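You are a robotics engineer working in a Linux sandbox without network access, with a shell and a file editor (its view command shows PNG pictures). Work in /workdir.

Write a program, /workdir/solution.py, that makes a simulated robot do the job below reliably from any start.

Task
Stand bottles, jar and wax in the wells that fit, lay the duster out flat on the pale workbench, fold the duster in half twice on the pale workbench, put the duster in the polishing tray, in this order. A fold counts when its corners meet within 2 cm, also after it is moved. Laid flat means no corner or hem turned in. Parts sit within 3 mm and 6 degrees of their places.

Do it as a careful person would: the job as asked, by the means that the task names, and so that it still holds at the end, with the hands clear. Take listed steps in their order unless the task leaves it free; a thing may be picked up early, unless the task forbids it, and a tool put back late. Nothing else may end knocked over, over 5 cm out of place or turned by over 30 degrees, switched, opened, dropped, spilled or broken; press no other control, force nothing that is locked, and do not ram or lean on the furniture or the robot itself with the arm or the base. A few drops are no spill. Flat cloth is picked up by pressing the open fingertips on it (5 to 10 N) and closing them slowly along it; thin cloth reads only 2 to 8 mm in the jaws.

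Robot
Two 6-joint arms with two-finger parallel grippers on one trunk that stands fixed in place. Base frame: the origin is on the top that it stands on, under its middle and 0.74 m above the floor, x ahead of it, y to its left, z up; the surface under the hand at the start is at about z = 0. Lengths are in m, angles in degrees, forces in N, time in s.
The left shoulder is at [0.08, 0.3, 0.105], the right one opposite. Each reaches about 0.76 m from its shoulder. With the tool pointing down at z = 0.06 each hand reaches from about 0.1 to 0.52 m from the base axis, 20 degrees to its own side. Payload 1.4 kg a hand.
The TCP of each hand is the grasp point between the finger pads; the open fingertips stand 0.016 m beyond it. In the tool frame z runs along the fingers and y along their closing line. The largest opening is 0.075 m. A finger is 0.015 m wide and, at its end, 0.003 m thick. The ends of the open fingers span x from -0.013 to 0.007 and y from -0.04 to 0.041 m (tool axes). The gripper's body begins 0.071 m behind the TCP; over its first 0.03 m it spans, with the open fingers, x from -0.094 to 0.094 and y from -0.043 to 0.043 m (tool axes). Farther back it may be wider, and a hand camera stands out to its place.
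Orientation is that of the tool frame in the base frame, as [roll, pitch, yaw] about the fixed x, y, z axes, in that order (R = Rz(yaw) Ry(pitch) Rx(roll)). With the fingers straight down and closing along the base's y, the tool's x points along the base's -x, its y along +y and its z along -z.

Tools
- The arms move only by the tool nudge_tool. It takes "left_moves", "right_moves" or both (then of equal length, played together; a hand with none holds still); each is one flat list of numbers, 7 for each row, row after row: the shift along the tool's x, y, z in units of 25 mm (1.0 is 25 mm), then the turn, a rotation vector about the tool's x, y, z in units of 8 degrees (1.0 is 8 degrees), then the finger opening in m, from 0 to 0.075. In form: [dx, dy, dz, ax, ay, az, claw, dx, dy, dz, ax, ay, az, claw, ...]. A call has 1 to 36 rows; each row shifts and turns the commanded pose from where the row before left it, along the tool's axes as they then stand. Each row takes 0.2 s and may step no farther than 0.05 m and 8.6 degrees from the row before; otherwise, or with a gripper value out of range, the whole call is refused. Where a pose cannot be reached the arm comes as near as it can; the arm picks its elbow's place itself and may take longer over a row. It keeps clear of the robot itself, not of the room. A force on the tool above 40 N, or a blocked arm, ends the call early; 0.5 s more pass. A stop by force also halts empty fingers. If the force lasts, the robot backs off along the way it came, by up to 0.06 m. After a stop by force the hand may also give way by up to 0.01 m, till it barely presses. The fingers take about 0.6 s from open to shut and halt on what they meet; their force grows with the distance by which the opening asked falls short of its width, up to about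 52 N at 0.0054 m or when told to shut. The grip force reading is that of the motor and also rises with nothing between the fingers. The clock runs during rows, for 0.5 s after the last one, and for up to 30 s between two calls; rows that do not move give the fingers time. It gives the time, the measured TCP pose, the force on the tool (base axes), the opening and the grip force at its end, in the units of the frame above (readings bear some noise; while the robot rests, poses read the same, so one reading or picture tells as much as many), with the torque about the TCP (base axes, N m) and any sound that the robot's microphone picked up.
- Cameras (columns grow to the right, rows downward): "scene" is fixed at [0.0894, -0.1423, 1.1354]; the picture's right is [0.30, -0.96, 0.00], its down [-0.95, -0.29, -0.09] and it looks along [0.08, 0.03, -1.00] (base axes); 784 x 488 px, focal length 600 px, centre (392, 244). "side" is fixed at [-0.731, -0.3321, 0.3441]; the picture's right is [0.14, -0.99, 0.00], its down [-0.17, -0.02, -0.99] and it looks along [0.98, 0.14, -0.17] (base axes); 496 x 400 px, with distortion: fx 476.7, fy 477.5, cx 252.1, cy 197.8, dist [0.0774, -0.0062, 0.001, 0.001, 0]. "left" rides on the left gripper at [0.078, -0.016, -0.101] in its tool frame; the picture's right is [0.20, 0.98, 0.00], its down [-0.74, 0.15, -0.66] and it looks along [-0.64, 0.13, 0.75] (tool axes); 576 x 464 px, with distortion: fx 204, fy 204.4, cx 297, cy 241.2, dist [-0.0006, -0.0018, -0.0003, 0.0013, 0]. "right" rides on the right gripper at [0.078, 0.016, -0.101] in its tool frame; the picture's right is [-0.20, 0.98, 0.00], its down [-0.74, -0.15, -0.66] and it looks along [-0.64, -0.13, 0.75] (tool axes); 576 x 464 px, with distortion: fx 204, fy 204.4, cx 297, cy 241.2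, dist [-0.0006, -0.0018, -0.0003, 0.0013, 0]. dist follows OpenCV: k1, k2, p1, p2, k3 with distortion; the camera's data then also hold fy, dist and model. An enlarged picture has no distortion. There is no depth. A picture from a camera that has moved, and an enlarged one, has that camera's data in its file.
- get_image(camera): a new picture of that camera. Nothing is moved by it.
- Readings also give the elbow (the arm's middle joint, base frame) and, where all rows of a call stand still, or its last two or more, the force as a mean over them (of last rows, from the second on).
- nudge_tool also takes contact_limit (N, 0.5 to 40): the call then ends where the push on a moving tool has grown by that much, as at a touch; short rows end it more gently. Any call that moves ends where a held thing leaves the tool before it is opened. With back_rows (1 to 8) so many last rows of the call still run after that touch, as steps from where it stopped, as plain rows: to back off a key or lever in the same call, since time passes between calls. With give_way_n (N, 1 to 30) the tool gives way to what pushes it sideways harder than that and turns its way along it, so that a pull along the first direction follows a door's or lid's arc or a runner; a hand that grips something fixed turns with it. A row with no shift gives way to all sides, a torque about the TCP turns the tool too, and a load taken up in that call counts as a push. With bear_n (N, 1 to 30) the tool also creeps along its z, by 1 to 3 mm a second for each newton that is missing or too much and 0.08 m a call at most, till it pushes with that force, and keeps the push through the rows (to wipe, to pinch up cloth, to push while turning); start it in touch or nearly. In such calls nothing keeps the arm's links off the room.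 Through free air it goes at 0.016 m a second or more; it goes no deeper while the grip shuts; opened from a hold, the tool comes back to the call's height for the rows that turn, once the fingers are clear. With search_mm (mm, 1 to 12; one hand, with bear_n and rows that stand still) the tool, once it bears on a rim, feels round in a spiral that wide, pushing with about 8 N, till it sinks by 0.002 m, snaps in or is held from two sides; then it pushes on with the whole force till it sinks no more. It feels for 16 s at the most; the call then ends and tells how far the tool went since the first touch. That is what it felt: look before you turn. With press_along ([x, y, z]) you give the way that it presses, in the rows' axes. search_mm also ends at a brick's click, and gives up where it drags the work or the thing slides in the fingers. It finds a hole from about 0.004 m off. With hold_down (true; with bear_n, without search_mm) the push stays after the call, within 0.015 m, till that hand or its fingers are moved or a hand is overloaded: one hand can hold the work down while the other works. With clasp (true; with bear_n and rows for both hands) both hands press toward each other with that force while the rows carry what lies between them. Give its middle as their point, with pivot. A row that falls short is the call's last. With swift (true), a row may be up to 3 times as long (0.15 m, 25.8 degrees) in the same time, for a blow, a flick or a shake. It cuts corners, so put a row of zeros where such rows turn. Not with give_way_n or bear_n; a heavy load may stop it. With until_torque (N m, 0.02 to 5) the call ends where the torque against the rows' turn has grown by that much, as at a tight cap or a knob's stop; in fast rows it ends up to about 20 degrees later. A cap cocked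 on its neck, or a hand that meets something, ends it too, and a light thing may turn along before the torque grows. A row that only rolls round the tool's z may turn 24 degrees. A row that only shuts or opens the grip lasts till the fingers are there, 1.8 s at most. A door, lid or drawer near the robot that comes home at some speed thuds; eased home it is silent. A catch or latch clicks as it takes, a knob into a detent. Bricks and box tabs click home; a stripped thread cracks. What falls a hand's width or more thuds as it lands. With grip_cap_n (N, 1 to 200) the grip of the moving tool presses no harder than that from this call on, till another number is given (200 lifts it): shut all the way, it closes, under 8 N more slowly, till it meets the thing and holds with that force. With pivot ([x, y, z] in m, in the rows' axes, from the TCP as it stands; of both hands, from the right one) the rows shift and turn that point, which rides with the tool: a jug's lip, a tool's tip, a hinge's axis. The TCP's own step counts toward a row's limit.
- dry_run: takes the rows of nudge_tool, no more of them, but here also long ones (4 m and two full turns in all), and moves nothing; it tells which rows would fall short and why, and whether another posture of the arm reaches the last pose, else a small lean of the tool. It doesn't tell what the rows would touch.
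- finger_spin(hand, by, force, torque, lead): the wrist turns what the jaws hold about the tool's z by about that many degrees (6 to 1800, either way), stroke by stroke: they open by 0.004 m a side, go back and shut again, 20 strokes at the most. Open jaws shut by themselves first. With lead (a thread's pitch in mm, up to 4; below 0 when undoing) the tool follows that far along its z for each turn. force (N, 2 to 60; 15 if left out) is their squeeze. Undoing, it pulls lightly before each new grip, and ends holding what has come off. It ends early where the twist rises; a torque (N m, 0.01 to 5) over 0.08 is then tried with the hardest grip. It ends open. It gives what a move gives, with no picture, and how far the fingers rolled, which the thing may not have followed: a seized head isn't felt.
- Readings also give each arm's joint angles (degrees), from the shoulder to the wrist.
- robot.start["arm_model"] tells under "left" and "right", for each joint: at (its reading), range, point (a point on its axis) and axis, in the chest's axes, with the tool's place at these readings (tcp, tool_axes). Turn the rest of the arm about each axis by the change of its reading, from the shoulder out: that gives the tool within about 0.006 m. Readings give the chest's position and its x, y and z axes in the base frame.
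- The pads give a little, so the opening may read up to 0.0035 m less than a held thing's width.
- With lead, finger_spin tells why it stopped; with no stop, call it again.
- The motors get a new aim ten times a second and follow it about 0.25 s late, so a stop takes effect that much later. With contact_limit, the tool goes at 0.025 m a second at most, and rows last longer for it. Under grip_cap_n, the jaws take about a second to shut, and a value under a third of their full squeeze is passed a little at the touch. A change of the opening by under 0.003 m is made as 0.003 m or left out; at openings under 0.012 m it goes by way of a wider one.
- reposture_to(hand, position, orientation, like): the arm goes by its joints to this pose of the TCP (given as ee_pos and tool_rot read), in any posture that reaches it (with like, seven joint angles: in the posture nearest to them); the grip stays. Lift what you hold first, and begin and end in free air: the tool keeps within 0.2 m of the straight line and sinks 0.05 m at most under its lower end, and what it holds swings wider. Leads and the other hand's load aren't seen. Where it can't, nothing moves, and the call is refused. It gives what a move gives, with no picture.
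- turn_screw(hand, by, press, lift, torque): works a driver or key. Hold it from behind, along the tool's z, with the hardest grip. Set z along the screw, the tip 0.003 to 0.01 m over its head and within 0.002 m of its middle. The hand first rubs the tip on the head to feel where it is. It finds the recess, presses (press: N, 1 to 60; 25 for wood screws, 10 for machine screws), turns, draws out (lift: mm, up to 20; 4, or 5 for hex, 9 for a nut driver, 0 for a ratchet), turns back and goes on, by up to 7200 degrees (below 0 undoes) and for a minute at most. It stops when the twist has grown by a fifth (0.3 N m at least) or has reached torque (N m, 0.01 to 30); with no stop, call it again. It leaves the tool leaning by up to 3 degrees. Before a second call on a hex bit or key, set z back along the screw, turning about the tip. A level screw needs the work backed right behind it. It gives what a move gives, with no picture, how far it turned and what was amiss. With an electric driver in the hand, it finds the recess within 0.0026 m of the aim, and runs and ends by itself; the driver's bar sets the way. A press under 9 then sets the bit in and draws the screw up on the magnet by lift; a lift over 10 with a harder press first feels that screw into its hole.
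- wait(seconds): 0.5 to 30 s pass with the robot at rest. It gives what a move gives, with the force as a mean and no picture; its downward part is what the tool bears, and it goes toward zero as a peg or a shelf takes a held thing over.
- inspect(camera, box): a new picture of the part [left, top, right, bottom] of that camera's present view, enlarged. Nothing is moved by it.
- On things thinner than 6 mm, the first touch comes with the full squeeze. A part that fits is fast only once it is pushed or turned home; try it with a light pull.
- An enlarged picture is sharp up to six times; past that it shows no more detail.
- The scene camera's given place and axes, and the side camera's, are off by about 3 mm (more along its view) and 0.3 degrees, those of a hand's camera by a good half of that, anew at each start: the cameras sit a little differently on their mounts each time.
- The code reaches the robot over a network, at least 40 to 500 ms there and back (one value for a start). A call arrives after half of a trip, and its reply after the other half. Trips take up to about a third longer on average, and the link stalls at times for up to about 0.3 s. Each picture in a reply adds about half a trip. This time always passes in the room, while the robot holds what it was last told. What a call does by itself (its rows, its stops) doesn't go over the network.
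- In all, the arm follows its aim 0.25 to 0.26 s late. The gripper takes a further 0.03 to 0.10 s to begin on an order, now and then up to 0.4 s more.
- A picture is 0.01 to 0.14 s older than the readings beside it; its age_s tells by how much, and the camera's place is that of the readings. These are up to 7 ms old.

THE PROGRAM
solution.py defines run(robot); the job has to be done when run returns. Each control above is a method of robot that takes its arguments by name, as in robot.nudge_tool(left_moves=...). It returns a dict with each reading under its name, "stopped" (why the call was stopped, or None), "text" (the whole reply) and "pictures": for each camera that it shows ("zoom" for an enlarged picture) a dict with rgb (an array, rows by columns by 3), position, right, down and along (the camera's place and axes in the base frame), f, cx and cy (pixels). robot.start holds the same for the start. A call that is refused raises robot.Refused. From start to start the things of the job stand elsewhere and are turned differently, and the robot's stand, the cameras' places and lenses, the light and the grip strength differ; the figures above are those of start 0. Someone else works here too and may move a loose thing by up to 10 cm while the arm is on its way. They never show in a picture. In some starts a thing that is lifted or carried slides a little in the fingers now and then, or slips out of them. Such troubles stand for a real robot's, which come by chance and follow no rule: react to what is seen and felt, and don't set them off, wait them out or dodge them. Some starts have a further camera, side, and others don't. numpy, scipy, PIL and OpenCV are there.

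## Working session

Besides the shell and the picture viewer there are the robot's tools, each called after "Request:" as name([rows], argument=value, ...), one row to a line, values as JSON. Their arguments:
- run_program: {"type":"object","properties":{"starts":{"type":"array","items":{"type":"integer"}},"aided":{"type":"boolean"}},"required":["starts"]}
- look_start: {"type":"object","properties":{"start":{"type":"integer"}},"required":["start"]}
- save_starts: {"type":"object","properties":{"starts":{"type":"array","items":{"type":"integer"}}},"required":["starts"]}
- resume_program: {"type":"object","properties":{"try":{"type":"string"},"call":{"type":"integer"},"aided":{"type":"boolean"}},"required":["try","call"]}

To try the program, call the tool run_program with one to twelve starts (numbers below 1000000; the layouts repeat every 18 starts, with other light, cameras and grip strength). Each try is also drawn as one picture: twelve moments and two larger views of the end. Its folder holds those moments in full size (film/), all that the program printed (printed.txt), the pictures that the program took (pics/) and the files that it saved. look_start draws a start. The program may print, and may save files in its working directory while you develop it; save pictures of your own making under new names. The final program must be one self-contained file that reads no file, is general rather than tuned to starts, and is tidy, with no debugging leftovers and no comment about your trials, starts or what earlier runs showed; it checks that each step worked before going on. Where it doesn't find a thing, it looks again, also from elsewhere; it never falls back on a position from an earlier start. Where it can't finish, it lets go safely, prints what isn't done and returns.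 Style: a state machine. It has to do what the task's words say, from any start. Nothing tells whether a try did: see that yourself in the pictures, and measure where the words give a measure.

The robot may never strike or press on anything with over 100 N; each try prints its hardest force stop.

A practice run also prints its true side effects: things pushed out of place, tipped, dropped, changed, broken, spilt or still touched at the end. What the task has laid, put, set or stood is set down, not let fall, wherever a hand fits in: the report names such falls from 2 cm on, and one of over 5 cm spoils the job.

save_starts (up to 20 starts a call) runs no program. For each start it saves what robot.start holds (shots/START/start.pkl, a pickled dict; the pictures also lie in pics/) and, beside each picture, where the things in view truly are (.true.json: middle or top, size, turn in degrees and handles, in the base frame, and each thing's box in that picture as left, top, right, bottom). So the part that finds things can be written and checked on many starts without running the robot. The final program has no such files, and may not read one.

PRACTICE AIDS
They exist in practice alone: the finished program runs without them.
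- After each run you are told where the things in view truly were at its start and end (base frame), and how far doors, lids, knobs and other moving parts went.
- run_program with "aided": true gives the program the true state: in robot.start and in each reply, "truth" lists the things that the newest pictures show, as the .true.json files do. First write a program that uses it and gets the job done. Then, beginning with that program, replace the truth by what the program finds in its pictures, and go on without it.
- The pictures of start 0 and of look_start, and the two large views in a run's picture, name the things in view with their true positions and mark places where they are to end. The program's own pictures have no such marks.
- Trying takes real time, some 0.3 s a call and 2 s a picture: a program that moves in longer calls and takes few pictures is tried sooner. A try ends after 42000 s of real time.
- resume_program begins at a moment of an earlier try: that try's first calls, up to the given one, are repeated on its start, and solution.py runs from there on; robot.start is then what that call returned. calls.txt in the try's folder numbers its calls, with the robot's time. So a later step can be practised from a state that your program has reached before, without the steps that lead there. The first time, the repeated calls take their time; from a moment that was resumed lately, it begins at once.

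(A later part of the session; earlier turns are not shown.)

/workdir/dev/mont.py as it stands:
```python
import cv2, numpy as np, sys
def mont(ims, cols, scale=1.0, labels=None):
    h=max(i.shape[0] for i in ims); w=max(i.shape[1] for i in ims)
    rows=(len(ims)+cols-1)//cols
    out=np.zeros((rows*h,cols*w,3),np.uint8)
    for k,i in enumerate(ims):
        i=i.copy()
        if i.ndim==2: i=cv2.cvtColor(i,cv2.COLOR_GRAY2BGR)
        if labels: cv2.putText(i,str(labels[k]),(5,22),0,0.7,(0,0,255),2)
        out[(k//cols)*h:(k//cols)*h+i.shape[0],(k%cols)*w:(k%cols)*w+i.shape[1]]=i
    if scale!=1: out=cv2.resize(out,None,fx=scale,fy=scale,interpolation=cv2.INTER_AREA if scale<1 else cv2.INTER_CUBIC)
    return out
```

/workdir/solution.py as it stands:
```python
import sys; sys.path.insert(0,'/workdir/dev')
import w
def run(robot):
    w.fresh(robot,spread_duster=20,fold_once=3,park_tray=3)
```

```bash
cd /workdir; for s in 0 2 3 5 14; do echo "--- $s"; awk '/== fold_again/{p=1} /== park_tray|== stow|== spread/{p=0} p' runs/094_start$s/log.txt | grep -v '^[0-9]* ==' | sed -e 's/ top [0-9.]* share [0-9.]*//' -e 's/; the commanded.*//' | cut -c1-200; done
```

```text
--- 0
603 see [[377,154,1],[369,142,14],[376,-201,7],[375,-202,6]] 0.52 [354,177,354,173] stray 6 whole 1 [19, 355, 356, 343, 344, 1]
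620   ruck [0.0025, 0.0199] ['[224,-25,17]', '[74,-743,286]'] [[339,139,1],[333,125,14],[331,-186,8],[330,-186,8]] [20, 325, 325, 311, 311, 1]
637   ruck [0.0025, 0.0017] ['[224,-25,25]', '[361,-24,17]'] [[350,114,1],[343,95,16],[353,-164,6],[354,-165,6]] [25, 278, 279, 259, 260, 1]
641   laid [0.0025, 0.0017] ['[225,-26,17]', '[361,-28,13]'] [[327,-196,1],[341,-134,1],[361,-165,7],[353,-171,10]] [63, 46, 37, 37, 39, 10]
643   released [0.0302, 0.0297] ['[226,51,71]', '[362,50,62]'] [[327,-197,1],[341,-135,1],[361,-167,7],[353,-172,10]] [63, 45, 37, 38, 39, 9]
646 see [[327,-197,1],[341,-135,1],[361,-167,7],[353,-172,10]] 0.26 [181,202,177,165] stray 27 whole 1 [63, 45, 37, 38, 39, 9]
--- 2
347 see [[373,-150,1],[367,-141,18],[371,206,2],[367,205,1]] 0.5 [175,351,169,351] stray 10 whole 1 [20, 356, 355, 347, 346, 4]
481 see [[376,-151,1],[370,-152,1],[374,206,1],[373,204,6]] 0.51 [356,169,356,178] stray 5 whole 1 [6, 357, 355, 358, 356, 5]
496   ruck [0.02, 0.0031] ['[246,444,202]', '[226,23,18]'] [[337,-128,1],[333,-130,1],[337,192,1],[336,191,6]] [4, 320, 319, 322, 321, 5]
511   ruck [0.0031, 0.0031] ['[362,24,18]', '[226,23,27]'] [[343,-101,1],[337,-107,1],[360,169,1],[358,168,6]] [8, 270, 269, 276, 275, 5]
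515   laid [0.0031, 0.0031] ['[363,28,12]', '[226,26,17]'] [[369,148,1],[340,151,1],[384,172,1],[385,168,5]] [29, 28, 25, 48, 48, 5]
517   released [0.0296, 0.0299] ['[364,-50,62]', '[225,-50,70]'] [[369,148,1],[340,151,1],[384,172,1],[384,169,5]] [29, 28, 26, 48, 47, 4]
520 see [[369,148,1],[340,151,1],[384,172,1],[384,169,5]] 0.27 [175,173,192,175] stray 18 whole 1 [29, 28, 26, 48, 47, 4]
--- 3
285 see [[377,205,1],[380,-150,1],[384,-155,1],[378,197,1]] 0.49 [354,175,354,170] stray 5 whole 1 [355, 360, 8, 6, 347, 352]
302   ruck [0.02, 0.0026] ['[250,415,461]', '[229,27,18]'] [[341,195,1],[343,-138,1],[346,-143,1],[342,186,2]] [333, 338, 9, 5, 324, 329]
316   ruck [0.0023, 0.0026] ['[362,27,18]', '[229,27,26]'] [[359,180,1],[339,-113,1],[345,-116,1],[360,166,2]] [293, 296, 14, 6, 279, 282]
320   laid [0.0026, 0.0026] ['[360,28,14]', '[226,25,17]'] [[359,187,1],[366,168,2],[375,165,1],[365,169,3]] [20, 27, 19, 9, 1, 10]
322   released [0.0299, 0.0304] ['[365,-50,63]', '[225,-49,73]'] [[358,188,1],[366,168,2],[375,165,1],[364,170,3]] [21, 28, 19, 9, 3, 12]
325 see [[358,188,1],[366,168,2],[375,165,1],[364,170,3]] 0.26 [175,167,188,184] stray 14 whole 1 [21, 28, 19, 9, 3, 12]
492 see [[381,203,1],[383,-154,1],[383,-153,2],[381,199,2]] 0.5 [175,354,175,354] stray 5 whole 1 [357, 356, 4, 1, 353, 352]
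507   ruck [0.0198, 0.0026] ['[246,414,464]', '[226,25,18]'] [[345,196,1],[346,-145,1],[345,-143,2],[345,191,2]] [341, 339, 5, 2, 336, 333]
523   ruck [0.0023, 0.0026] ['[363,25,16]', '[226,26,26]'] [[363,183,1],[357,-119,1],[357,-117,2],[373,162,1]] [302, 300, 23, 2, 281, 279]
527   laid [0.0023, 0.0026] ['[363,27,13]', '[225,27,17]'] [[359,202,1],[383,166,2],[385,159,1],[380,167,4]] [43, 50, 40, 7, 3, 9]
529   released [0.0304, 0.0304] ['[364,-49,62]', '[225,-48,70]'] [[359,203,1],[384,167,2],[385,159,1],[380,167,4]] [43, 51, 41, 8, 4, 9]
532 see [[359,203,1],[384,167,2],[385,159,1],[380,167,4]] 0.28 [172,206,179,175] stray 27 whole 1 [43, 51, 41, 8, 4, 9]
756 see [[382,205,2],[382,-150,4],[384,-155,3],[382,200,1]] 0.51 [356,173,355,176] stray 3 whole 1 [355, 360, 5, 5, 350, 355]
773   ruck [0.0198, 0.0026] ['[250,413,465]', '[225,25,18]'] [[344,191,1],[349,-139,5],[351,-145,4],[345,188,1]] [330, 336, 3, 6, 327, 333]
787   ruck [0.0031, 0.0026] ['[361,25,17]', '[226,24,26]'] [[371,166,2],[355,-111,4],[357,-118,2],[370,164,1]] [277, 284, 2, 7, 275, 282]
791   laid [0.0031, 0.0026] ['[362,27,14]', '[225,25,17]'] [[378,167,3],[390,144,1],[389,162,1],[375,168,2]] [26, 12, 3, 18, 28, 15]
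793   released [0.0304, 0.0294] ['[362,-51,63]', '[223,-50,72]'] [[378,166,3],[390,145,1],[389,163,1],[374,169,2]] [24, 11, 5, 18, 28, 16]
796 see [[378,166,3],[390,145,1],[389,163,1],[374,169,2]] 0.27 [167,178,189,174] stray 6 whole 1 [24, 11, 5, 18, 28, 16]
811 slid [282,-162] 91 front 0.603
--- 5
499 see [[379,203,1],[378,-154,1],[379,-154,6],[378,201,2]] 0.51 [177,352,175,354] stray 4 whole 1 [357, 357, 2, 5, 355, 355]
514   ruck [0.0198, 0.0027] ['[290,301,205]', '[225,25,19]'] [[337,189,1],[338,-144,1],[335,-137,12],[337,186,2]] [333, 326, 3, 13, 330, 323]
529   ruck [0.0026, 0.0027] ['[359,25,17]', '[226,25,26]'] [[366,164,1],[327,-132,1],[333,-120,9],[371,145,1]] [298, 286, 19, 15, 280, 267]
533   laid [0.0026, 0.0027] ['[358,28,12]', '[221,25,19]'] [[372,164,1],[331,176,1],[366,166,1],[378,143,1]] [42, 6, 21, 36, 57, 25]
535   released [0.0301, 0.0302] ['[360,-50,64]', '[221,-49,73]'] [[372,167,1],[331,177,1],[365,168,2],[378,146,1]] [42, 7, 21, 35, 56, 25]
538 see [[372,167,1],[331,177,1],[365,168,2],[378,146,1]] 0.28 [172,173,208,184] stray 30 whole 1 [42, 7, 21, 35, 56, 25]
--- 14
418 see [[374,-163,3],[374,-159,8],[376,195,2],[375,191,1]] 0.5 [177,352,177,354] stray 5 whole 1 [6, 358, 354, 354, 350, 4]
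435   ruck [0.0198, 0.0026] ['[229,156,470]', '[222,28,17]'] [[338,-151,3],[339,-146,8],[341,181,2],[342,178,1]] [7, 332, 329, 327, 324, 3]
452   ruck [0.0034, 0.0026] ['[359,24,16]', '[221,27,26]'] [[347,-124,2],[348,-118,7],[364,160,2],[364,158,1]] [7, 284, 282, 278, 276, 2]
456   laid [0.0034, 0.0026] ['[359,28,13]', '[222,24,17]'] [[378,154,1],[380,141,1],[368,163,3],[364,162,2]] [13, 13, 16, 25, 26, 4]
458   released [0.0302, 0.0306] ['[360,-51,62]', '[222,-50,72]'] [[378,155,1],[380,142,1],[368,161,3],[364,163,2]] [13, 11, 16, 22, 26, 4]
461 see [[378,155,1],[380,142,1],[368,161,3],[364,163,2]] 0.26 [167,180,187,175] stray 10 whole 1 [13, 11, 16, 22, 26, 4]
477 slid [283,-165] 91 front 0.618
718 see [[370,199,1],[370,193,2],[379,-158,4],[377,-158,3]] 0.52 [353,178,351,175] stray 4 whole 1 [6, 357, 357, 351, 351, 2]
734   ruck [0.0198, 0.0027] ['[230,157,472]', '[223,23,18]'] [[328,180,1],[329,174,2],[348,-143,3],[348,-144,2]] [6, 323, 324, 317, 318, 1]
750   ruck [0.0029, 0.0026] ['[360,28,17]', '[223,24,27]'] [[355,161,1],[364,141,1],[367,-118,1],[356,-134,5]] [21, 279, 295, 259, 275, 19]
754   laid [0.0029, 0.0026] ['[360,29,12]', '[224,24,17]'] [[368,155,3],[374,135,3],[393,158,1],[381,181,1]] [20, 25, 29, 29, 46, 25]
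756   released [0.0302, 0.0298] ['[361,-50,62]', '[222,-49,73]'] [[369,155,3],[374,136,3],[393,158,1],[381,181,1]] [19, 24, 28, 29, 45, 25]
759 see [[369,155,3],[374,136,3],[393,158,1],[381,181,1]] 0.29 [169,205,197,193] stray 20 whole 1 [19, 24, 28, 29, 45, 25]
```

```bash
cd /workdir; cat dev/mv.py
```

```text
import sys,glob,os; sys.path.insert(0,'/workdir/dev')
from mont import *
run=sys.argv[1]; pat=sys.argv[2] if len(sys.argv)>2 else 'v*'; cols=int(sys.argv[3]) if len(sys.argv)>3 else 3; sc=float(sys.argv[4]) if len(sys.argv)>4 else 0.6
fs=[]
for r in sorted(glob.glob(f'/workdir/runs/{run}')):
  for p in pat.split(','): fs+=sorted(glob.glob(f'{r}/{p}.png')+glob.glob(f'{r}/{p}.jpg'))
a=int(sys.argv[5]) if len(sys.argv)>5 else 0; b=int(sys.argv[6]) if len(sys.argv)>6 else 40
print(len(fs)); fs=fs[a:b]
cv2.imwrite('/workdir/view/m.png',mont([cv2.imread(f) for f in fs],cols,sc,[(f.split('/')[3].split('start')[1]+':' if '*' in run else '')+os.path.basename(f)[:-4] for f in fs]))
```

```bash
cd /workdir; for r in 087 088 089 090 091 092; do echo "=== $r"; sed -n '/^def run/,$p' runs/${r}_start9/solution.py | head -0; grep -vE '^[0-9]* ==' runs/${r}_start9/log.txt | sed -e 's/ top [0-9.]* share [0-9.]*//' -e 's/; the commanded.*//' | cut -c1-170 | head -14; done; cat dev/f2.py; ls runs/077_start9 runs/078_start9 | head -40
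```

```text
=== 087
333 see [[374,205,1],[373,-152,1],[374,-155,4],[374,199,6]] 0.51 [176,356,176,353] stray 5 whole 1 [357, 360, 7, 4, 351, 354]
333 trial [361,30] (0.045, 0.04) 8 0.012
338     before w 0.0749 z 6 len [357,354] d [0,6] [-1,3]
342     stroke w 0.0458 z 7 len [321,317] d [0,6] [-1,2]
346     stroke w 0.0403 z 7 len [277,271] d [0,8] [-2,2]
350     shut w 0.0032 z 7 len [258,234] d [-5,25] [-2,1]
352     up w 0.0032 z 53 len [226,204] d [-4,24] [-3,2]
367     undone w 0.0749 z 25 len [320,332] d [10,-5] [2,7]
367 trial [361,22] (0.045, 0.04) 14 0.012
373     before w 0.0749 z 7 len [320,332] d [10,-5] [2,7]
377     stroke w 0.0432 z 5 len [285,301] d [9,-6] [1,10]
381     stroke w 0.0384 z 4 len [249,265] d [8,-6] [-1,10]
385     shut w 0.0102 z 3 len [235,249] d [8,-5] [-1,9]
387     up w 0.0102 z 50 len [235,225] d [1,7] [-7,-3]
=== 088
333 see [[374,205,1],[373,-152,1],[374,-155,4],[374,199,6]] 0.51 [176,356,176,354] stray 4 whole 1 [357, 360, 7, 4, 351, 354]
338     before w 0.0749 z 6 len [357,354] d [0,6] [-1,3]
340     stroke w 0.0432 z 0 len [320,315] d [0,7] [-2,2]
345     stroke w 0.0179 z 0 len [258,248] d [-1,10] [-3,0]
347     raised w 0.0173 z 16 len [259,250] d [-1,10] [-2,1]
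351     shut w 0.0106 z 18 len [261,251] d [-1,11] [-2,1]
351    w [0.0106, 0.0198]
351    aside yaw  12 roll -11 lean -20
=== 089
333 see [[374,205,1],[373,-152,1],[374,-155,4],[374,199,6]] 0.51 [176,356,176,354] stray 4 whole 1 [357, 360, 7, 4, 351, 354]
339     stroke w 0.0432 z 1 len [321,315] d [0,7] [-2,1]
339      tip [359,27,1] [[384,188],[384,-133],[386,-134],[384,181]]
344     stroke w 0.0208 z 0 len [261,254] d [1,9] [-3,2]
344      tip [358,28,0] [[398,159],[398,-102],[401,-104],[397,150]]
349     shut w 0.0029 z 17 len [265,259] d [1,8] [-2,2]
349      w [0.0029, 0.0198] [362,25,17] [[399,160],[398,-105],[400,-107],[398,152]]
349    aside yaw  11 roll  -9 lean -19
359     over w 0.0029 z 28 len [257,249] d [2,10] [-3,2]
360   over [0.0029, 0.0746] ['[361,24,28]', '[225,25,17]'] [[402,151,1],[398,-106,1],[401,-108,4],[400,141,2]] [257, 259, 10, 4, 247, 249]
363     stroke w 0.0029 z 28 len [269,265] d [2,8] [-1,4]
363      tip [226,24,2] [[381,156],[381,-113],[382,-117],[379,148]]
368     shut w 0.0029 z 28 len [269,264] d [2,8] [-1,3]
368      w [0.0029, 0.0022] [224,24,19] [[381,156],[377,-113],[378,-116],[379,148]]
=== 090
333 see [[374,205,1],[373,-152,1],[374,-155,4],[374,199,6]] 0.51 [176,356,176,354] stray 4 whole 1 [357, 360, 7, 4, 351, 354]
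354   ruck [0.0032, 0.0198] ['[361,34,17]', '[281,-219,202]'] [[399,158,1],[400,-99,1],[403,-101,4],[399,142,6]] [257, 259, 16, 4, 241, 243]
384   ruck [0.0032, 0.0102] ['[362,34,27]', '[225,30,19]'] [[383,160,1],[383,-104,1],[386,-107,2],[385,139,3]] [264, 267, 21, 4, 243, 246]
388   laid [0.0029, 0.0102] ['[361,25,19]', '[226,27,11]'] [[373,163,5],[369,157,3],[378,144,1],[373,142,8]] [7, 20, 21, 15, 16, 8]
390   released [0.0298, 0.0304] ['[363,-51,71]', '[223,-49,64]'] [[370,164,5],[367,158,3],[376,145,1],[371,144,8]] [7, 20, 20, 15, 15, 8]
394 see [[370,164,5],[367,158,3],[376,145,1],[371,144,8]] 0.26 [175,181,191,160] stray 13 whole 1 [7, 20, 20, 15, 15, 8]
394 push [('[294,70]', '[21,41]', 0, 0)]
402 see [[382,201,4],[377,197,3],[383,184,1],[388,181,8]] 0.26 [180,194,153,174] stray 12 whole 1 [6, 17, 21, 14, 20, 9]
402 limit park_tray
402 end
=== 091
333 see [[374,205,1],[373,-152,1],[374,-155,4],[374,199,6]] 0.51 [176,356,176,354] stray 5 whole 1 [357, 360, 7, 4, 351, 354]
340     stroke w 0.0326 z 0 len [341,320] d [-4,13] [-9,-8]
345     stroke w 0.0211 z 0 len [301,260] d [-5,22] [-14,-19]
350   ruck [0.0022, 0.0198] ['[361,26,17]', '[282,-219,202]'] [[391,178,1],[388,-124,1],[402,-106,3],[396,156,3]] [302, 284, 22, 22, 280, 262]
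361     stroke w 0.0022 z 26 len [306,268] d [-6,22] [-17,-16]
366   ruck [0.0022, 0.0026] ['[361,25,26]', '[225,26,19]'] [[367,176,1],[361,-132,1],[379,-116,3],[373,156,5]] [308, 292, 21, 24, 288, 272]
368   run [0.0022, 0.0026] ['[362,27,175]', '[225,26,170]'] [[343,34,1],[337,16,1],[362,1,20],[355,33,19]] [18, 42, 21, 34, 30, 32]
370   run [0.0022, 0.0026] ['[357,264,166]', '[227,263,164]'] [[333,253,1],[328,251,1],[358,249,13],[349,281,13]] [5, 28, 34, 32, 38, 33]
372   run [0.0022, 0.0026] ['[362,25,18]', '[225,29,13]'] [[368,183,1],[340,165,1],[382,158,1],[376,163,4]] [33, 28, 21, 42, 36, 8]
373   laid [0.0022, 0.0026] ['[362,25,18]', '[225,29,13]'] [[368,183,1],[340,165,1],[382,158,1],[376,163,4]] [33, 28, 21, 42, 36, 8]
375   released [0.0304, 0.0304] ['[363,-51,71]', '[223,-49,65]'] [[368,184,1],[340,165,1],[382,158,1],[376,164,5]] [33, 29, 21, 42, 36, 9]
379 see [[368,184,1],[340,165,1],[382,158,1],[376,164,5]] 0.26 [172,191,183,169] stray 17 whole 1 [33, 29, 21, 42, 36, 9]
408 slid [282,-158] 90 front 0.563
410 see [[368,184,1],[340,165,1],[382,158,1],[376,164,5]] 0.26 [172,191,183,169] stray 17 whole 1 [33, 29, 21, 42, 36, 9]
=== 092
333 see [[374,205,1],[373,-152,1],[374,-155,4],[374,199,6]] 0.51 [176,356,176,354] stray 5 whole 1 [357, 360, 7, 4, 351, 354]
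341     stroke w 0.0198 z 200 len [349,346] d [-1,6] [-1,3]
346     stroke w 0.0198 z 200 len [332,328] d [-2,6] [-1,2]
351   ruck [0.0198, 0.0026] ['[290,340,200]', '[226,24,18]'] [[336,193,1],[340,-140,1],[340,-142,4],[337,187,6]] [333, 335, 7, 3, 327, 329]
361     stroke w 0.0208 z 0 len [291,278] d [-2,13] [-3,0]
366   ruck [0.0029, 0.0026] ['[362,25,17]', '[227,24,25]'] [[357,176,1],[347,-118,1],[349,-119,3],[360,164,4]] [294, 295, 12, 3, 282, 283]
368   run [0.0029, 0.0026] ['[361,26,168]', '[227,24,174]'] [[347,26,5],[350,26,12],[360,13,15],[352,32,20]] [7, 20, 16, 16, 10, 21]
370   run [0.0029, 0.0026] ['[359,264,163]', '[223,262,171]'] [[343,265,1],[348,267,7],[356,253,10],[350,278,16]] [8, 19, 21, 16, 14, 26]
372   run [0.0029, 0.0026] ['[361,29,13]', '[225,26,16]'] [[366,180,1],[369,169,1],[374,162,1],[369,169,6]] [11, 19, 12, 8, 5, 9]
373   laid [0.0029, 0.0026] ['[361,29,13]', '[225,26,16]'] [[366,180,1],[369,169,1],[374,162,1],[369,169,6]] [11, 19, 12, 8, 5, 9]
375   released [0.0298, 0.0301] ['[364,-50,62]', '[224,-49,71]'] [[366,182,1],[369,170,1],[374,163,1],[369,170,7]] [12, 20, 13, 8, 6, 10]
378 see [[366,182,1],[369,170,1],[374,163,1],[369,170,7]] 0.27 [171,178,180,177] stray 8 whole 1 [12, 20, 13, 8, 6, 10]
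405 slid [282,-152] 90 front 0.563
407 see [[366,182,1],[369,170,1],[374,163,1],[369,170,7]] 0.27 [170,178,180,177] stray 8 whole 1 [12, 20, 13, 8, 6, 10]
from w import *
def peek(F,tag,at,size=0.2,top=0.06):
    rig=F.rig; pts=np.array([vec(at[:2]+np.array([a*.11,b*size]),z) for a in(-1,1) for b in(-1,1) for z in(0,top)])
    if 'side' in G.side: rig.close_up('side',G.side['side'],pts)
    else: rig.close_up('scene',rig.scene,pts)
    log(' ',tag,[float(a.reading('width')) for a in rig.arms],[mm(a.tip()) for a in rig.arms],mm(corners()),gaps())
GIVE=(3,10,4)
def ridge(F,outline,gather=0.07,bias=0.0,force=7,end=0.09):
    sheet=Sheet(outline); right,left=sheet.ends(vec(0,1)); along=unit(left-right); middle=sheet.middle+bias*toward(heading(along)-90)
    P=F.hands.together(*(F.hands.pinches(arm,middle+arm.side*(end+gather/2)*along,heading(along)-90,OPEN,-arm.side*gather/2*along) for arm in F.rig.arms))
    log('ridge',[(mm(p.spot),p.lean) for p in P])
    F.hands.come_down(P)
    steps=np.linspace(0,1,9); F.hands.press(P,vec([0]*9,steps,1,1),None,force)
    peek(F,'pushed',middle)
    F.rig.rise(F.rig.arms,0.07); peek(F,'left',middle)
def wishes(F,spots,z,w,yaw=0): return [Wish(arm,vec(spots[arm is F.near],z),upright(yaw),w,GIVE) for arm in F.rig.arms]
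def straddle(F,outline,z=0.02,bias=0.0):
    sheet=Sheet(outline); closed,loose=sheet.ends(vec(1,0)); across=unit(loose-closed); off=vec(0,bias*F.side); arms=F.rig.arms
    spots=[closed+0.022*across+off,loose-0.019*across+off]
    course=grant(F.room,[wishes(F,spots,h,OPEN,heading(across)) for h in(z,0.045,0.07,0.09)])[::-1]
    log('straddle',mm(spots))
    for arm,pose in zip(arms,course[0]): F.room.travel(arm,arm.joints_for(*pose),OPEN)
    F.rig.follow(arms,course[1:3],step=0.015); F.rig.settle(arms,course[2])
    F.rig.follow(arms,course[3:],step=0.01); F.rig.settle(arms,course[3]); peek(F,'down',sheet.middle)
    F.rig.hold(arms,vec(np.arange(0.069,0.0125,-0.007),0,0,0),12); F.rig.hold(arms,rows=2,grip_cap_n=40); F.rig.hold(arms,grip_cap_n=200); peek(F,'shut',sheet.middle)
    for a in arms: a.holding=True
    return spots
def abreast(F,x,span,stations):
    return grant(F.room,[wishes(F,[vec(x+k*span/2,F.side*y) for k in(-1,1)],z,w) for y,z,w in stations])
def lay(F,spots,L=0.15):
    (x,y),span=np.mean(spots,0)*[1,F.side],dist(*spots)+0.003; arms=F.rig.arms
    lift=[(y,z,0) for z in(0.04,0.08,0.13,L+0.025)]
    lay=[(y,z,0) for y,z in((0.1,L+0.025),(0.18,L+0.022),(0.265,L+0.018),(0.26,L+0.003),(0.17,L-0.022),(0.11,0.09),(0.06,0.045),(0.025,0.015))]
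    leave=[(0.01,0.02,0.03),(-0.02,0.022,0.03),(-0.045,0.028,0.03),(-0.05,0.07,0.03)]
    course=abreast(F,x,span,lift+lay+leave)
    F.hands.run(arms,lines(arms,course[:4]+course[3:4]*3,0.02,7.5)); peek(F,'hang',vec(x,y*F.side),0.12,0.2)
    F.hands.run(arms,lines(arms,course[4:7]+course[6:7]*3,0.025,7.5)); peek(F,'out',vec(x,0.25*F.side),0.12,0.2)
    F.hands.run(arms,lines(arms,course[7:9],0.015,7.5)); peek(F,'touch',vec(x,0.2*F.side),0.12,0.16)
    F.hands.run(arms,lines(arms,course[9:-4],0.02,7.5))
    F.release(course[-4:],0.03)
def start(robot,run,n):
    job,name=load_job(robot,run,n); G.side={'side':load(glob.glob(f'/workdir/shots/{run.split("start")[1]}/pics/*side.png')[0])} if glob.glob(f'/workdir/shots/{run.split("start")[1]}/pics/*side.png') else {}
    G.rec.start=dict(G.rec.start,pictures=dict(G.rec.start.get('pictures',{}),**G.side)); install(); return job
def lag(F,tag,at,pic=True):
    rig=F.rig; pts=np.array([vec(at[:2]+np.array([a*.03,b*.05]),z) for a in(-1,1) for b in(-1,1) for z in(0,0.045)])
    rig.close_up('side',G.side['side'],pts); C=corners(); o=np.argsort(C[:,1]); lo,hi=sorted(o[:2]),sorted(o[2:])
    log('   ',tag,'w',float(F.near.reading('width')),'z',mm(F.near.tip()[2]),'len',mm([C[0,1]-C[1,1],C[3,1]-C[2,1]]),'d',mm((C[0]-C[3])[:2]),mm((C[1]-C[2])[:2]))
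def trial(F,spot,yaw,ends,force,z,pace=0.005):
    H,arm=F.hands,F.near; log('trial',mm(spot),ends,force,z); p=F.upright_pinch(arm,spot,yaw,OPEN)
    if arm.tip()[2]>0.1: F.come_over(p,0.014)
    else: arm.hold(OPEN,2); arm.follow([p.pose(0.014)]); arm.settle(*p.pose(0.014))
    arm.follow([p.pose(0.006)],step=0.008); lag(F,'before',spot)
    for end in ends:
        arm.hold(OPEN,3); H.stroke([p],closing(OPEN,end,pace),force); arm.follow([p.pose(z)]*2,step=0.008); lag(F,'stroke',spot)
    ws=vec(np.arange(end-0.008,0.013,-0.008),0,0,0); arm.hold(ws,len(ws)); arm.hold(rows=2,grip_cap_n=40); arm.hold(grip_cap_n=200); lag(F,'shut',spot)
    arm.follow([p.pose(0.06)],step=0.015); lag(F,'up',vec(spot,0)); arm.follow([p.pose(0.012)],step=0.015)
    for k,w in enumerate((0.025,0.025,0.03)):
        arm.follow([p.pose(0.014)]); arm.hold(w,2); arm.follow([p.pose(0.005)],step=0.008); H.stroke([p],[w]*7+list(np.arange(w,OPEN,0.007))+[OPEN]*2,6)
    arm.follow([p.pose(0.03)],step=0.015); lag(F,'undone',spot)
def come_over(F,pinch,height,hold_z=0.03):
    arm,other,pose=pinch.arm,F.rig.other(pinch.arm),pinch.pose(height)
    ws=[Wish(arm,vec(pinch.spot,0.065),pinch.R,pinch.width,(10,10,10))]
    if other.holding:
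        place=vec(other.tip()[:2],hold_z)
        aside=grant(F.room,[[Wish(other,place,upright(other.attitude[0]),give=(3,10,3)),Wish(arm,vec(pinch.spot,0.008),pose[1],pinch.width,FIXED)]])[0][0]
        log('   aside',ang(aside[1])); other.follow([aside],step=0.015); other.settle(*aside); ws.append(Wish(other,place,aside[1],give=FIXED))
    F.room.travel(arm,arm.joints_for(*grant(F.room,[ws])[0][0]),pinch.width)
    arm.follow([pose],step=0.015); arm.settle(*pose)
def ang(Rm):
    yaw=heading(Rm[:,1])-90; roll=np.degrees(np.arcsin(Rm[2,1])); z=rot_z(-yaw)@Rm[:,2]
    return 'yaw%4d roll%4d lean%4d'%(yaw,roll,np.degrees(np.arctan2(z[0],-z[2])))
def ruck2(F,p,ends,z):
    H,arm=F.hands,p.arm; come_over(F,p,0.016); arm.follow([p.pose(0.006)],step=0.008); lag(F,'before',p.spot)
    for k,end in enumerate(ends):
        if k: arm.follow([p.pose(0.018)]*2,step=0.008); arm.hold(OPEN,3); arm.follow([p.pose(0.007)],step=0.008)
        H.stroke([p],closing(OPEN,end,0.005),8); lag(F,'stroke',p.spot)
    arm.follow([p.pose(z+0.005)]*2,step=0.008); lag(F,'raised',p.spot)
    arm.hold(0.0,3); H.clamp([p],0.0); lag(F,'shut',p.spot); log('   w',[float(a.reading('width')) for a in F.rig.arms])
def take2(F,o,ends_e,ends_c,z=0.018,bias=0.0,lean_c=0):
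    closed,loose=Sheet(o).ends(vec(1,0)); v=unit(loose-closed); off=vec(0,bias*F.side)
    spots=[closed+0.022*v+off,loose-0.018*v+off]
    ruck2(F,F.upright_pinch(F.near,spots[1],heading(v),OPEN),ends_e,z)
    ruck2(F,Pinch(F.far,spots[0],heading(v),lean_c,OPEN),ends_c,z)
    return spots
def strokes(F,p,ends):
    H,arm=F.hands,p.arm; arm.follow([p.pose(0.006)],step=0.008)
    for k,end in enumerate(ends):
        if k: arm.follow([p.pose(0.018)]*2,step=0.008); arm.hold(OPEN,3); arm.follow([p.pose(0.007)],step=0.008)
        H.stroke([p],closing(OPEN,end,0.005),8); lag(F,'stroke',p.spot); log('     tip',mm(arm.tip()),mm(corners()[:,:2]))
def shut(F,p,z,lean):
    arm=p.arm; q=Pinch(arm,p.spot,p.yaw,lean,OPEN)
    arm.follow([p.pose(z+0.005),q.pose(z+0.002)],step=0.008); arm.settle(*q.pose(z))
    for k in range(4):
        arm.hold(vec(0.013,0,0,0),4); F.hands.clamp([q],0.0); lag(F,'shut',p.spot); log('     w',[float(a.reading('width')) for a in F.rig.arms],mm(arm.tip()),mm(corners()[:,:2]))
        if arm.reading('width')<0.005: break
        arm.hold(0.025,2); arm.follow([(q.pose(z)[0]+[0,0.005*(-1)**k,0],q.pose(z)[1])])
def take3(F,o,ends_e,ends_c,z=0.018,bias=0.0,lean_e=-42,lean_c=10,lean_c2=30):
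    closed,loose=Sheet(o).ends(vec(1,0)); v=unit(loose-closed); off=vec(0,bias*F.side)
    spots=[closed+0.022*v+off,loose-0.018*v+off]
    p=F.upright_pinch(F.near,spots[1],heading(v),OPEN); F.come_over(p,0.016); strokes(F,p,ends_e); shut(F,p,z,lean_e)
    p=Pinch(F.far,spots[0],heading(v),lean_c,OPEN); arm=F.far
    log('   gaps',[mm(F.room.clearance(arm,arm.joints_for(*p.pose(h)),OPEN,touching=True)) for h in(0,0.03,0.065)],mm(F.room.clearance(F.near,F.near.motor_joints(),0,touching=True,others=False)))
    ws=[Wish(arm,vec(p.spot,0.065),p.R,OPEN,(10,10,10)),Wish(F.near,F.near.tip(),F.near.pose()[1],give=FIXED)]
    F.room.travel(arm,arm.joints_for(*grant(F.room,[ws])[0][0]),OPEN); arm.follow([p.pose(0.016)],step=0.015); arm.settle(*p.pose(0.016))
    strokes(F,p,ends_c); shut(F,p,z,lean_c2)
    return spots
def shut(F,p,z):
    arm=p.arm; arm.follow([p.pose(z+0.005)]*2,step=0.008)
    for k in range(4):
        ws=vec(np.arange(arm.width-0.004,0.0125,-0.004),0,0,0); arm.hold(ws,len(ws)); F.hands.clamp([p],0.0); lag(F,'shut',p.spot); log('     w',[float(a.reading('width')) for a in F.rig.arms],mm(arm.tip()),mm(corners()[:,:2]))
        if arm.reading('width')<0.005: break
        arm.hold(0.025,2); arm.follow([(p.pose(z+0.005)[0]+[0,0.005*(-1)**k,0],p.pose(z)[1])])
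def take3(F,o,ends_e,ends_c,z=0.018,bias=0.0,lean_c=20):
    closed,loose=Sheet(o).ends(vec(1,0)); v=unit(loose-closed); off=vec(0,bias*F.side)
    spots=[closed+0.022*v+off,loose-0.018*v+off]
    p=F.upright_pinch(F.near,spots[1],heading(v),OPEN); F.come_over(p,0.016); strokes(F,p,ends_e); shut(F,p,z)
    p=Pinch(F.far,spots[0],heading(v),lean_c,OPEN); arm=F.far
    aside=grant(F.room,[[Wish(F.near,vec(spots[1],0.025),upright(heading(v)),give=(3,10,3)),Wish(arm,vec(p.spot,0.012),p.R,OPEN,FIXED)]])[0][0]
    log('   aside',ang(aside[1])); F.near.follow([aside],step=0.015); F.near.settle(*aside)
    held=Wish(F.near,vec(spots[1],0.025),aside[1],give=FIXED)
    way=[c[0] for c in grant(F.room,[[Wish(arm,vec(p.spot-[0,dy*F.side],h),p.R,OPEN,(10,10,10)),held] for dy,h in((0,0.05),(0.03,0.07),(0.08,0.09))])][::-1]
    F.room.travel(arm,arm.joints_for(*way[0]),OPEN); arm.follow(way[1:]+[p.pose(0.018)],step=0.015); arm.settle(*p.pose(0.018)); lag(F,'over',p.spot); peek(F,'over',p.spot+[0.07,0])
    strokes(F,p,ends_c); shut(F,p,z)
    return spots
runs/077_start9:
calls.txt
film.png
o0971_0.png
o0988_1.png
o1040_2.png
o1092_3.png
printed.txt
solution.py
v0971_scenez.json
v0971_scenez.png
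v0988_scenez.json
v0988_scenez.png
v0994_scene.json
v0994_scene.png
v0996_leftz.json
v0996_leftz.png
v0997_scene.json
v0997_scene.png
v0999_leftz.json
v0999_leftz.png
v1000_scene.json
v1000_scene.png
v1003_leftz.json
v1003_leftz.png
v1004_scene.json
v1004_scene.png
v1006_leftz.json
v1006_leftz.png
v1007_scene.json
v1007_scene.png
v1011_leftz.json
v1011_leftz.png
v1012_scene.json
v1012_scene.png
v1019_scene.json
v1019_scene.png
v1021_rightz.json
v1021_rightz.png
v1022_scene.json
```

```bash
cd /workdir; cat runs/077_start9/solution.py | cut -c1-260; cat runs/077_start9/printed.txt | cut -c1-220; cat runs/078_start9/printed.txt | cut -c1-220; python3 dev/mv.py 077_start9 'v*tz' 4 0.5
```

```text
import sys; sys.path.insert(0,'/workdir/dev')
from ex import *
def probe(x,a,spot,yaw):
    p=Pinch(a,spot,yaw,0,0.0); x.room.travel(a,p.postures()[0][0],0.0); a.follow([p.pose(0.02)],step=0.02); a.settle(*p.pose(0.02)); a.follow([p.pose(0.008)],step=0.008)
    a.hold(rows=10,bear_n=5); z=a.tip()[2]; a.shift(0.03*UP); return round(1e3*z,1)
def edge(x,a,place,inward,depth,t,tag,ks):
    """place: point on the edge; inward: unit vector into the cloth"""
    H=x.H; w=depth+0.009
    p=min((p for s in(90,-90) for p in itertools.islice(H.pinches(a,place+(depth-w/2)*inward,heading(inward)+s,w,inward*w/2),1)),key=lambda p:abs(p.lean)+abs(wrap(p.yaw-a.bearing(place)))/10)
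    print(tag,'yaw',int(p.yaw),'lean',p.lean)
    p.R=rot(np.cross(vec(inward,0),UP)*np.degrees(t/w))@p.R; p.p=vec(p.spot,0)-p.R@FINGERTIP
    x.room.travel(a,p.postures()[0][0],w); a.follow([p.pose(0.02)],step=0.02); a.settle(*p.pose(0.02)); a.follow([p.pose(0.007)],step=0.008)
    x.rig.picture('scene'); C0=x.C
    def note():
        zoom(x,a,tag+'_%d'%(1e4*a.reading('width')),(240,150,360,246)); x.rig.picture('scene'); print('  ',a.reading('width'),'%.2f'%(vec(a.reading('wrist_torque'))@p.R[:,0]),str(np.rint((x.C-C0)*1000).astype(int)[ks].tolist()))
    H.stroke([p],[w]*10,9); note()
    H.stroke([p],list(np.arange(w,0.0135,-0.004)),9); note()
    last=a.width; H.stroke([p],[last,0,0,0],9); a.hold(rows=2,grip_cap_n=40); note(); a.shift(0.035*UP,grip_cap_n=200); note()
    a.shift(-0.031*UP); a.hold(0.035,2); a.shift(0.03*UP); note()
def run(robot):
    x=X(robot,'066_start9',970); H=x.H; x.show=0; x.look('0')
    u,v=toward(135.5),toward(45.5); A=vec(.243,.238)
    z=[probe(x,x.L,A-0.1*u+k*0.02*v,-45) for k in (1,-1)]; print(z); t=float(np.clip(z[1]-z[0],1,4))/1000
    def corners(tag):
        x.look(tag); q=[c.place for c in x.o.corners()]; return max(q,key=lambda p:p[1]),max(q,key=lambda p:p[0]),min(q,key=lambda p:p[1]),min(q,key=lambda p:p[0])
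    A,B,M2,M1=corners('1')
    edge(x,x.L,A-0.014*u,-v,0.022,t,'Av22',[1,2])
    edge(x,x.R,B-0.014*v,u,0.034,t,'Bu34',[0,3])
    A,B,M2,M1=corners('2')
    edge(x,x.R,M2+0.014*v,u,0.026,t,'M2u26',[0,3])
    edge(x,x.R,M1-0.014*u,v,0.028,t,'M1v28',[1,2])
    x.look('3')
971 0 [[499,-13,1],[243,238,1],[244,239,7],[495,-7,1]] 0.52 0.50 
[np.float64(-1.2), np.float64(0.6)]
988 1 [[499,-13,1],[243,238,1],[244,239,7],[495,-7,1]] 0.52 0.50 
Av22 yaw -44 lean 0
   0.031 -0.08 [[0, 0, -1], [0, -1, 0]]
   0.0154 0.13 [[-1, -1, 0], [-2, -2, 0]]
   0.0074 0.16 [[-9, -5, 3], [-10, -6, 2]]
   0.0022 -0.04 [[-14, -12, 34], [-15, -13, 30]]
   0.0352 -0.02 [[-1, 1, 0], [-6, 0, 5]]
Bu34 yaw 45 lean 15
   0.0429 0.12 [[1, 0, 0], [2, -1, 0]]
   0.0154 -0.15 [[3, -3, 0], [6, -6, 0]]
   0.0006 -0.02 [[0, 0, 0], [1, 2, 0]]
   !1030 stopped in row 1 (right hand): the held thing left the tool; the commanded pose is now the measured one
   0.0006 -0.01 [[4, -1, 0], [6, 1, 0]]
   0.0346 0.01 [[13, -6, 0], [15, -4, 0]]
1040 2 [[507,-4,1],[247,236,1],[246,236,9],[505,3,1]] 0.52 0.49 
M2u26 yaw 45 lean 0
   0.0346 0.13 [[0, 0, 0], [0, 0, 0]]
   !1049 stopped in row 6 (right hand): the held thing left the tool; the commanded pose is now the measured one
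   0.0134 -0.18 [[4, -4, 0], [3, -11, 1]]
   0.0019 -0.06 [[5, -12, 0], [4, -21, 1]]
   0.0019 0.01 [[5, -15, 0], [0, -29, 1]]
   0.0349 0.06 [[5, -15, 0], [1, -28, 1]]
M1v28 yaw 135 lean 0
   0.0378 -0.29 [[0, 0, 0], [0, 0, 0]]
   0.016 -0.09 [[0, 0, 0], [1, -1, 0]]
   0.0 -0.12 [[4, 1, 0], [6, 1, -1]]
   !1083 stopped in row 1 (right hand): the held thing left the tool; the commanded pose is now the measured one
   0.0 0.03 [[4, 2, 0], [6, 2, -1]]
   0.0349 0.06 [[-8, -3, 0], [-6, -3, -1]]
1092 3 [[512,-15,1],[242,218,1],[245,217,3],[505,-21,2]] 0.5 0.48 
971 0 [[499,-13,1],[243,238,1],[244,239,7],[495,-7,1]] 0.52 0.50 
push [(-134, 0), (45, 8)]
984 1 [[487,105,1],[136,150,1],[136,150,5],[480,107,1]] 0.5 0.48 
[353, 353, 7, 4, 346, 346]
CK 984  t=1768
t0 [(-94, 15, [2.0, -4.0], 0.38), (85, 35, [0.0, -7.0], 0.32)]
   rock [2.235 0.03 ] [3.218 1.325] [-1.266 -0.783]
   !1000 stopped in row 11 (left hand): the held thing left the tool; the commanded pose is now the measured one
   a [0.0154, 0.015] [[3.6, 4.2], [1.3, 2.1]] [5, 7] [[-5,-2,-1],[4,-4,0],[4,-5,1],[0,-3,0]]
   b [0.001, 0.0019] [[28.2, 28.2], [28.2, 28.3]] [27, 24] [[-1,-11,0],[5,-6,0],[6,-7,1],[-18,-22,27]]
t1 [(-94, 15, [-5.0, 12.0], 0.34), (85, 35, [-7.0, 26.0], 0.23)]
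   !1028 stopped in row 14 (left hand): the held thing left the tool; the commanded pose is now the measured one
   a [0.0141, 0.0134] [[3.0, 3.8], [2.3, 3.2]] [3, 3] [[-6,-1,0],[-1,-2,0],[0,-2,0],[5,1,4]]
   b [0.0006, 0.0026] [[28.0, 28.0], [24.8, 24.9]] [27, 25] [[0,-11,0],[-1,-2,0],[-1,-2,0],[-28,-7,36]]
t2 [(-94, 30, [4.0, -7.0], 0.22), (85, 30, [1.0, -1.0], 0.36)]
   rock [ 4.808 -0.115] [5.717 1.342] [-1.647 -0.634]
   a [0.0138, 0.0138] [[4.4, 5.0], [-0.2, 0.6]] [5, 5] [[-7,-6,-1],[0,0,0],[0,0,0],[5,-1,0]]
   b [0.0003, 0.0026] [[26.4, 26.4], [24.2, 24.2]] [22, 21] [[-29,-4,21],[0,0,0],[1,0,0],[-15,-3,16]]
CK 1066  t=1853
20
```

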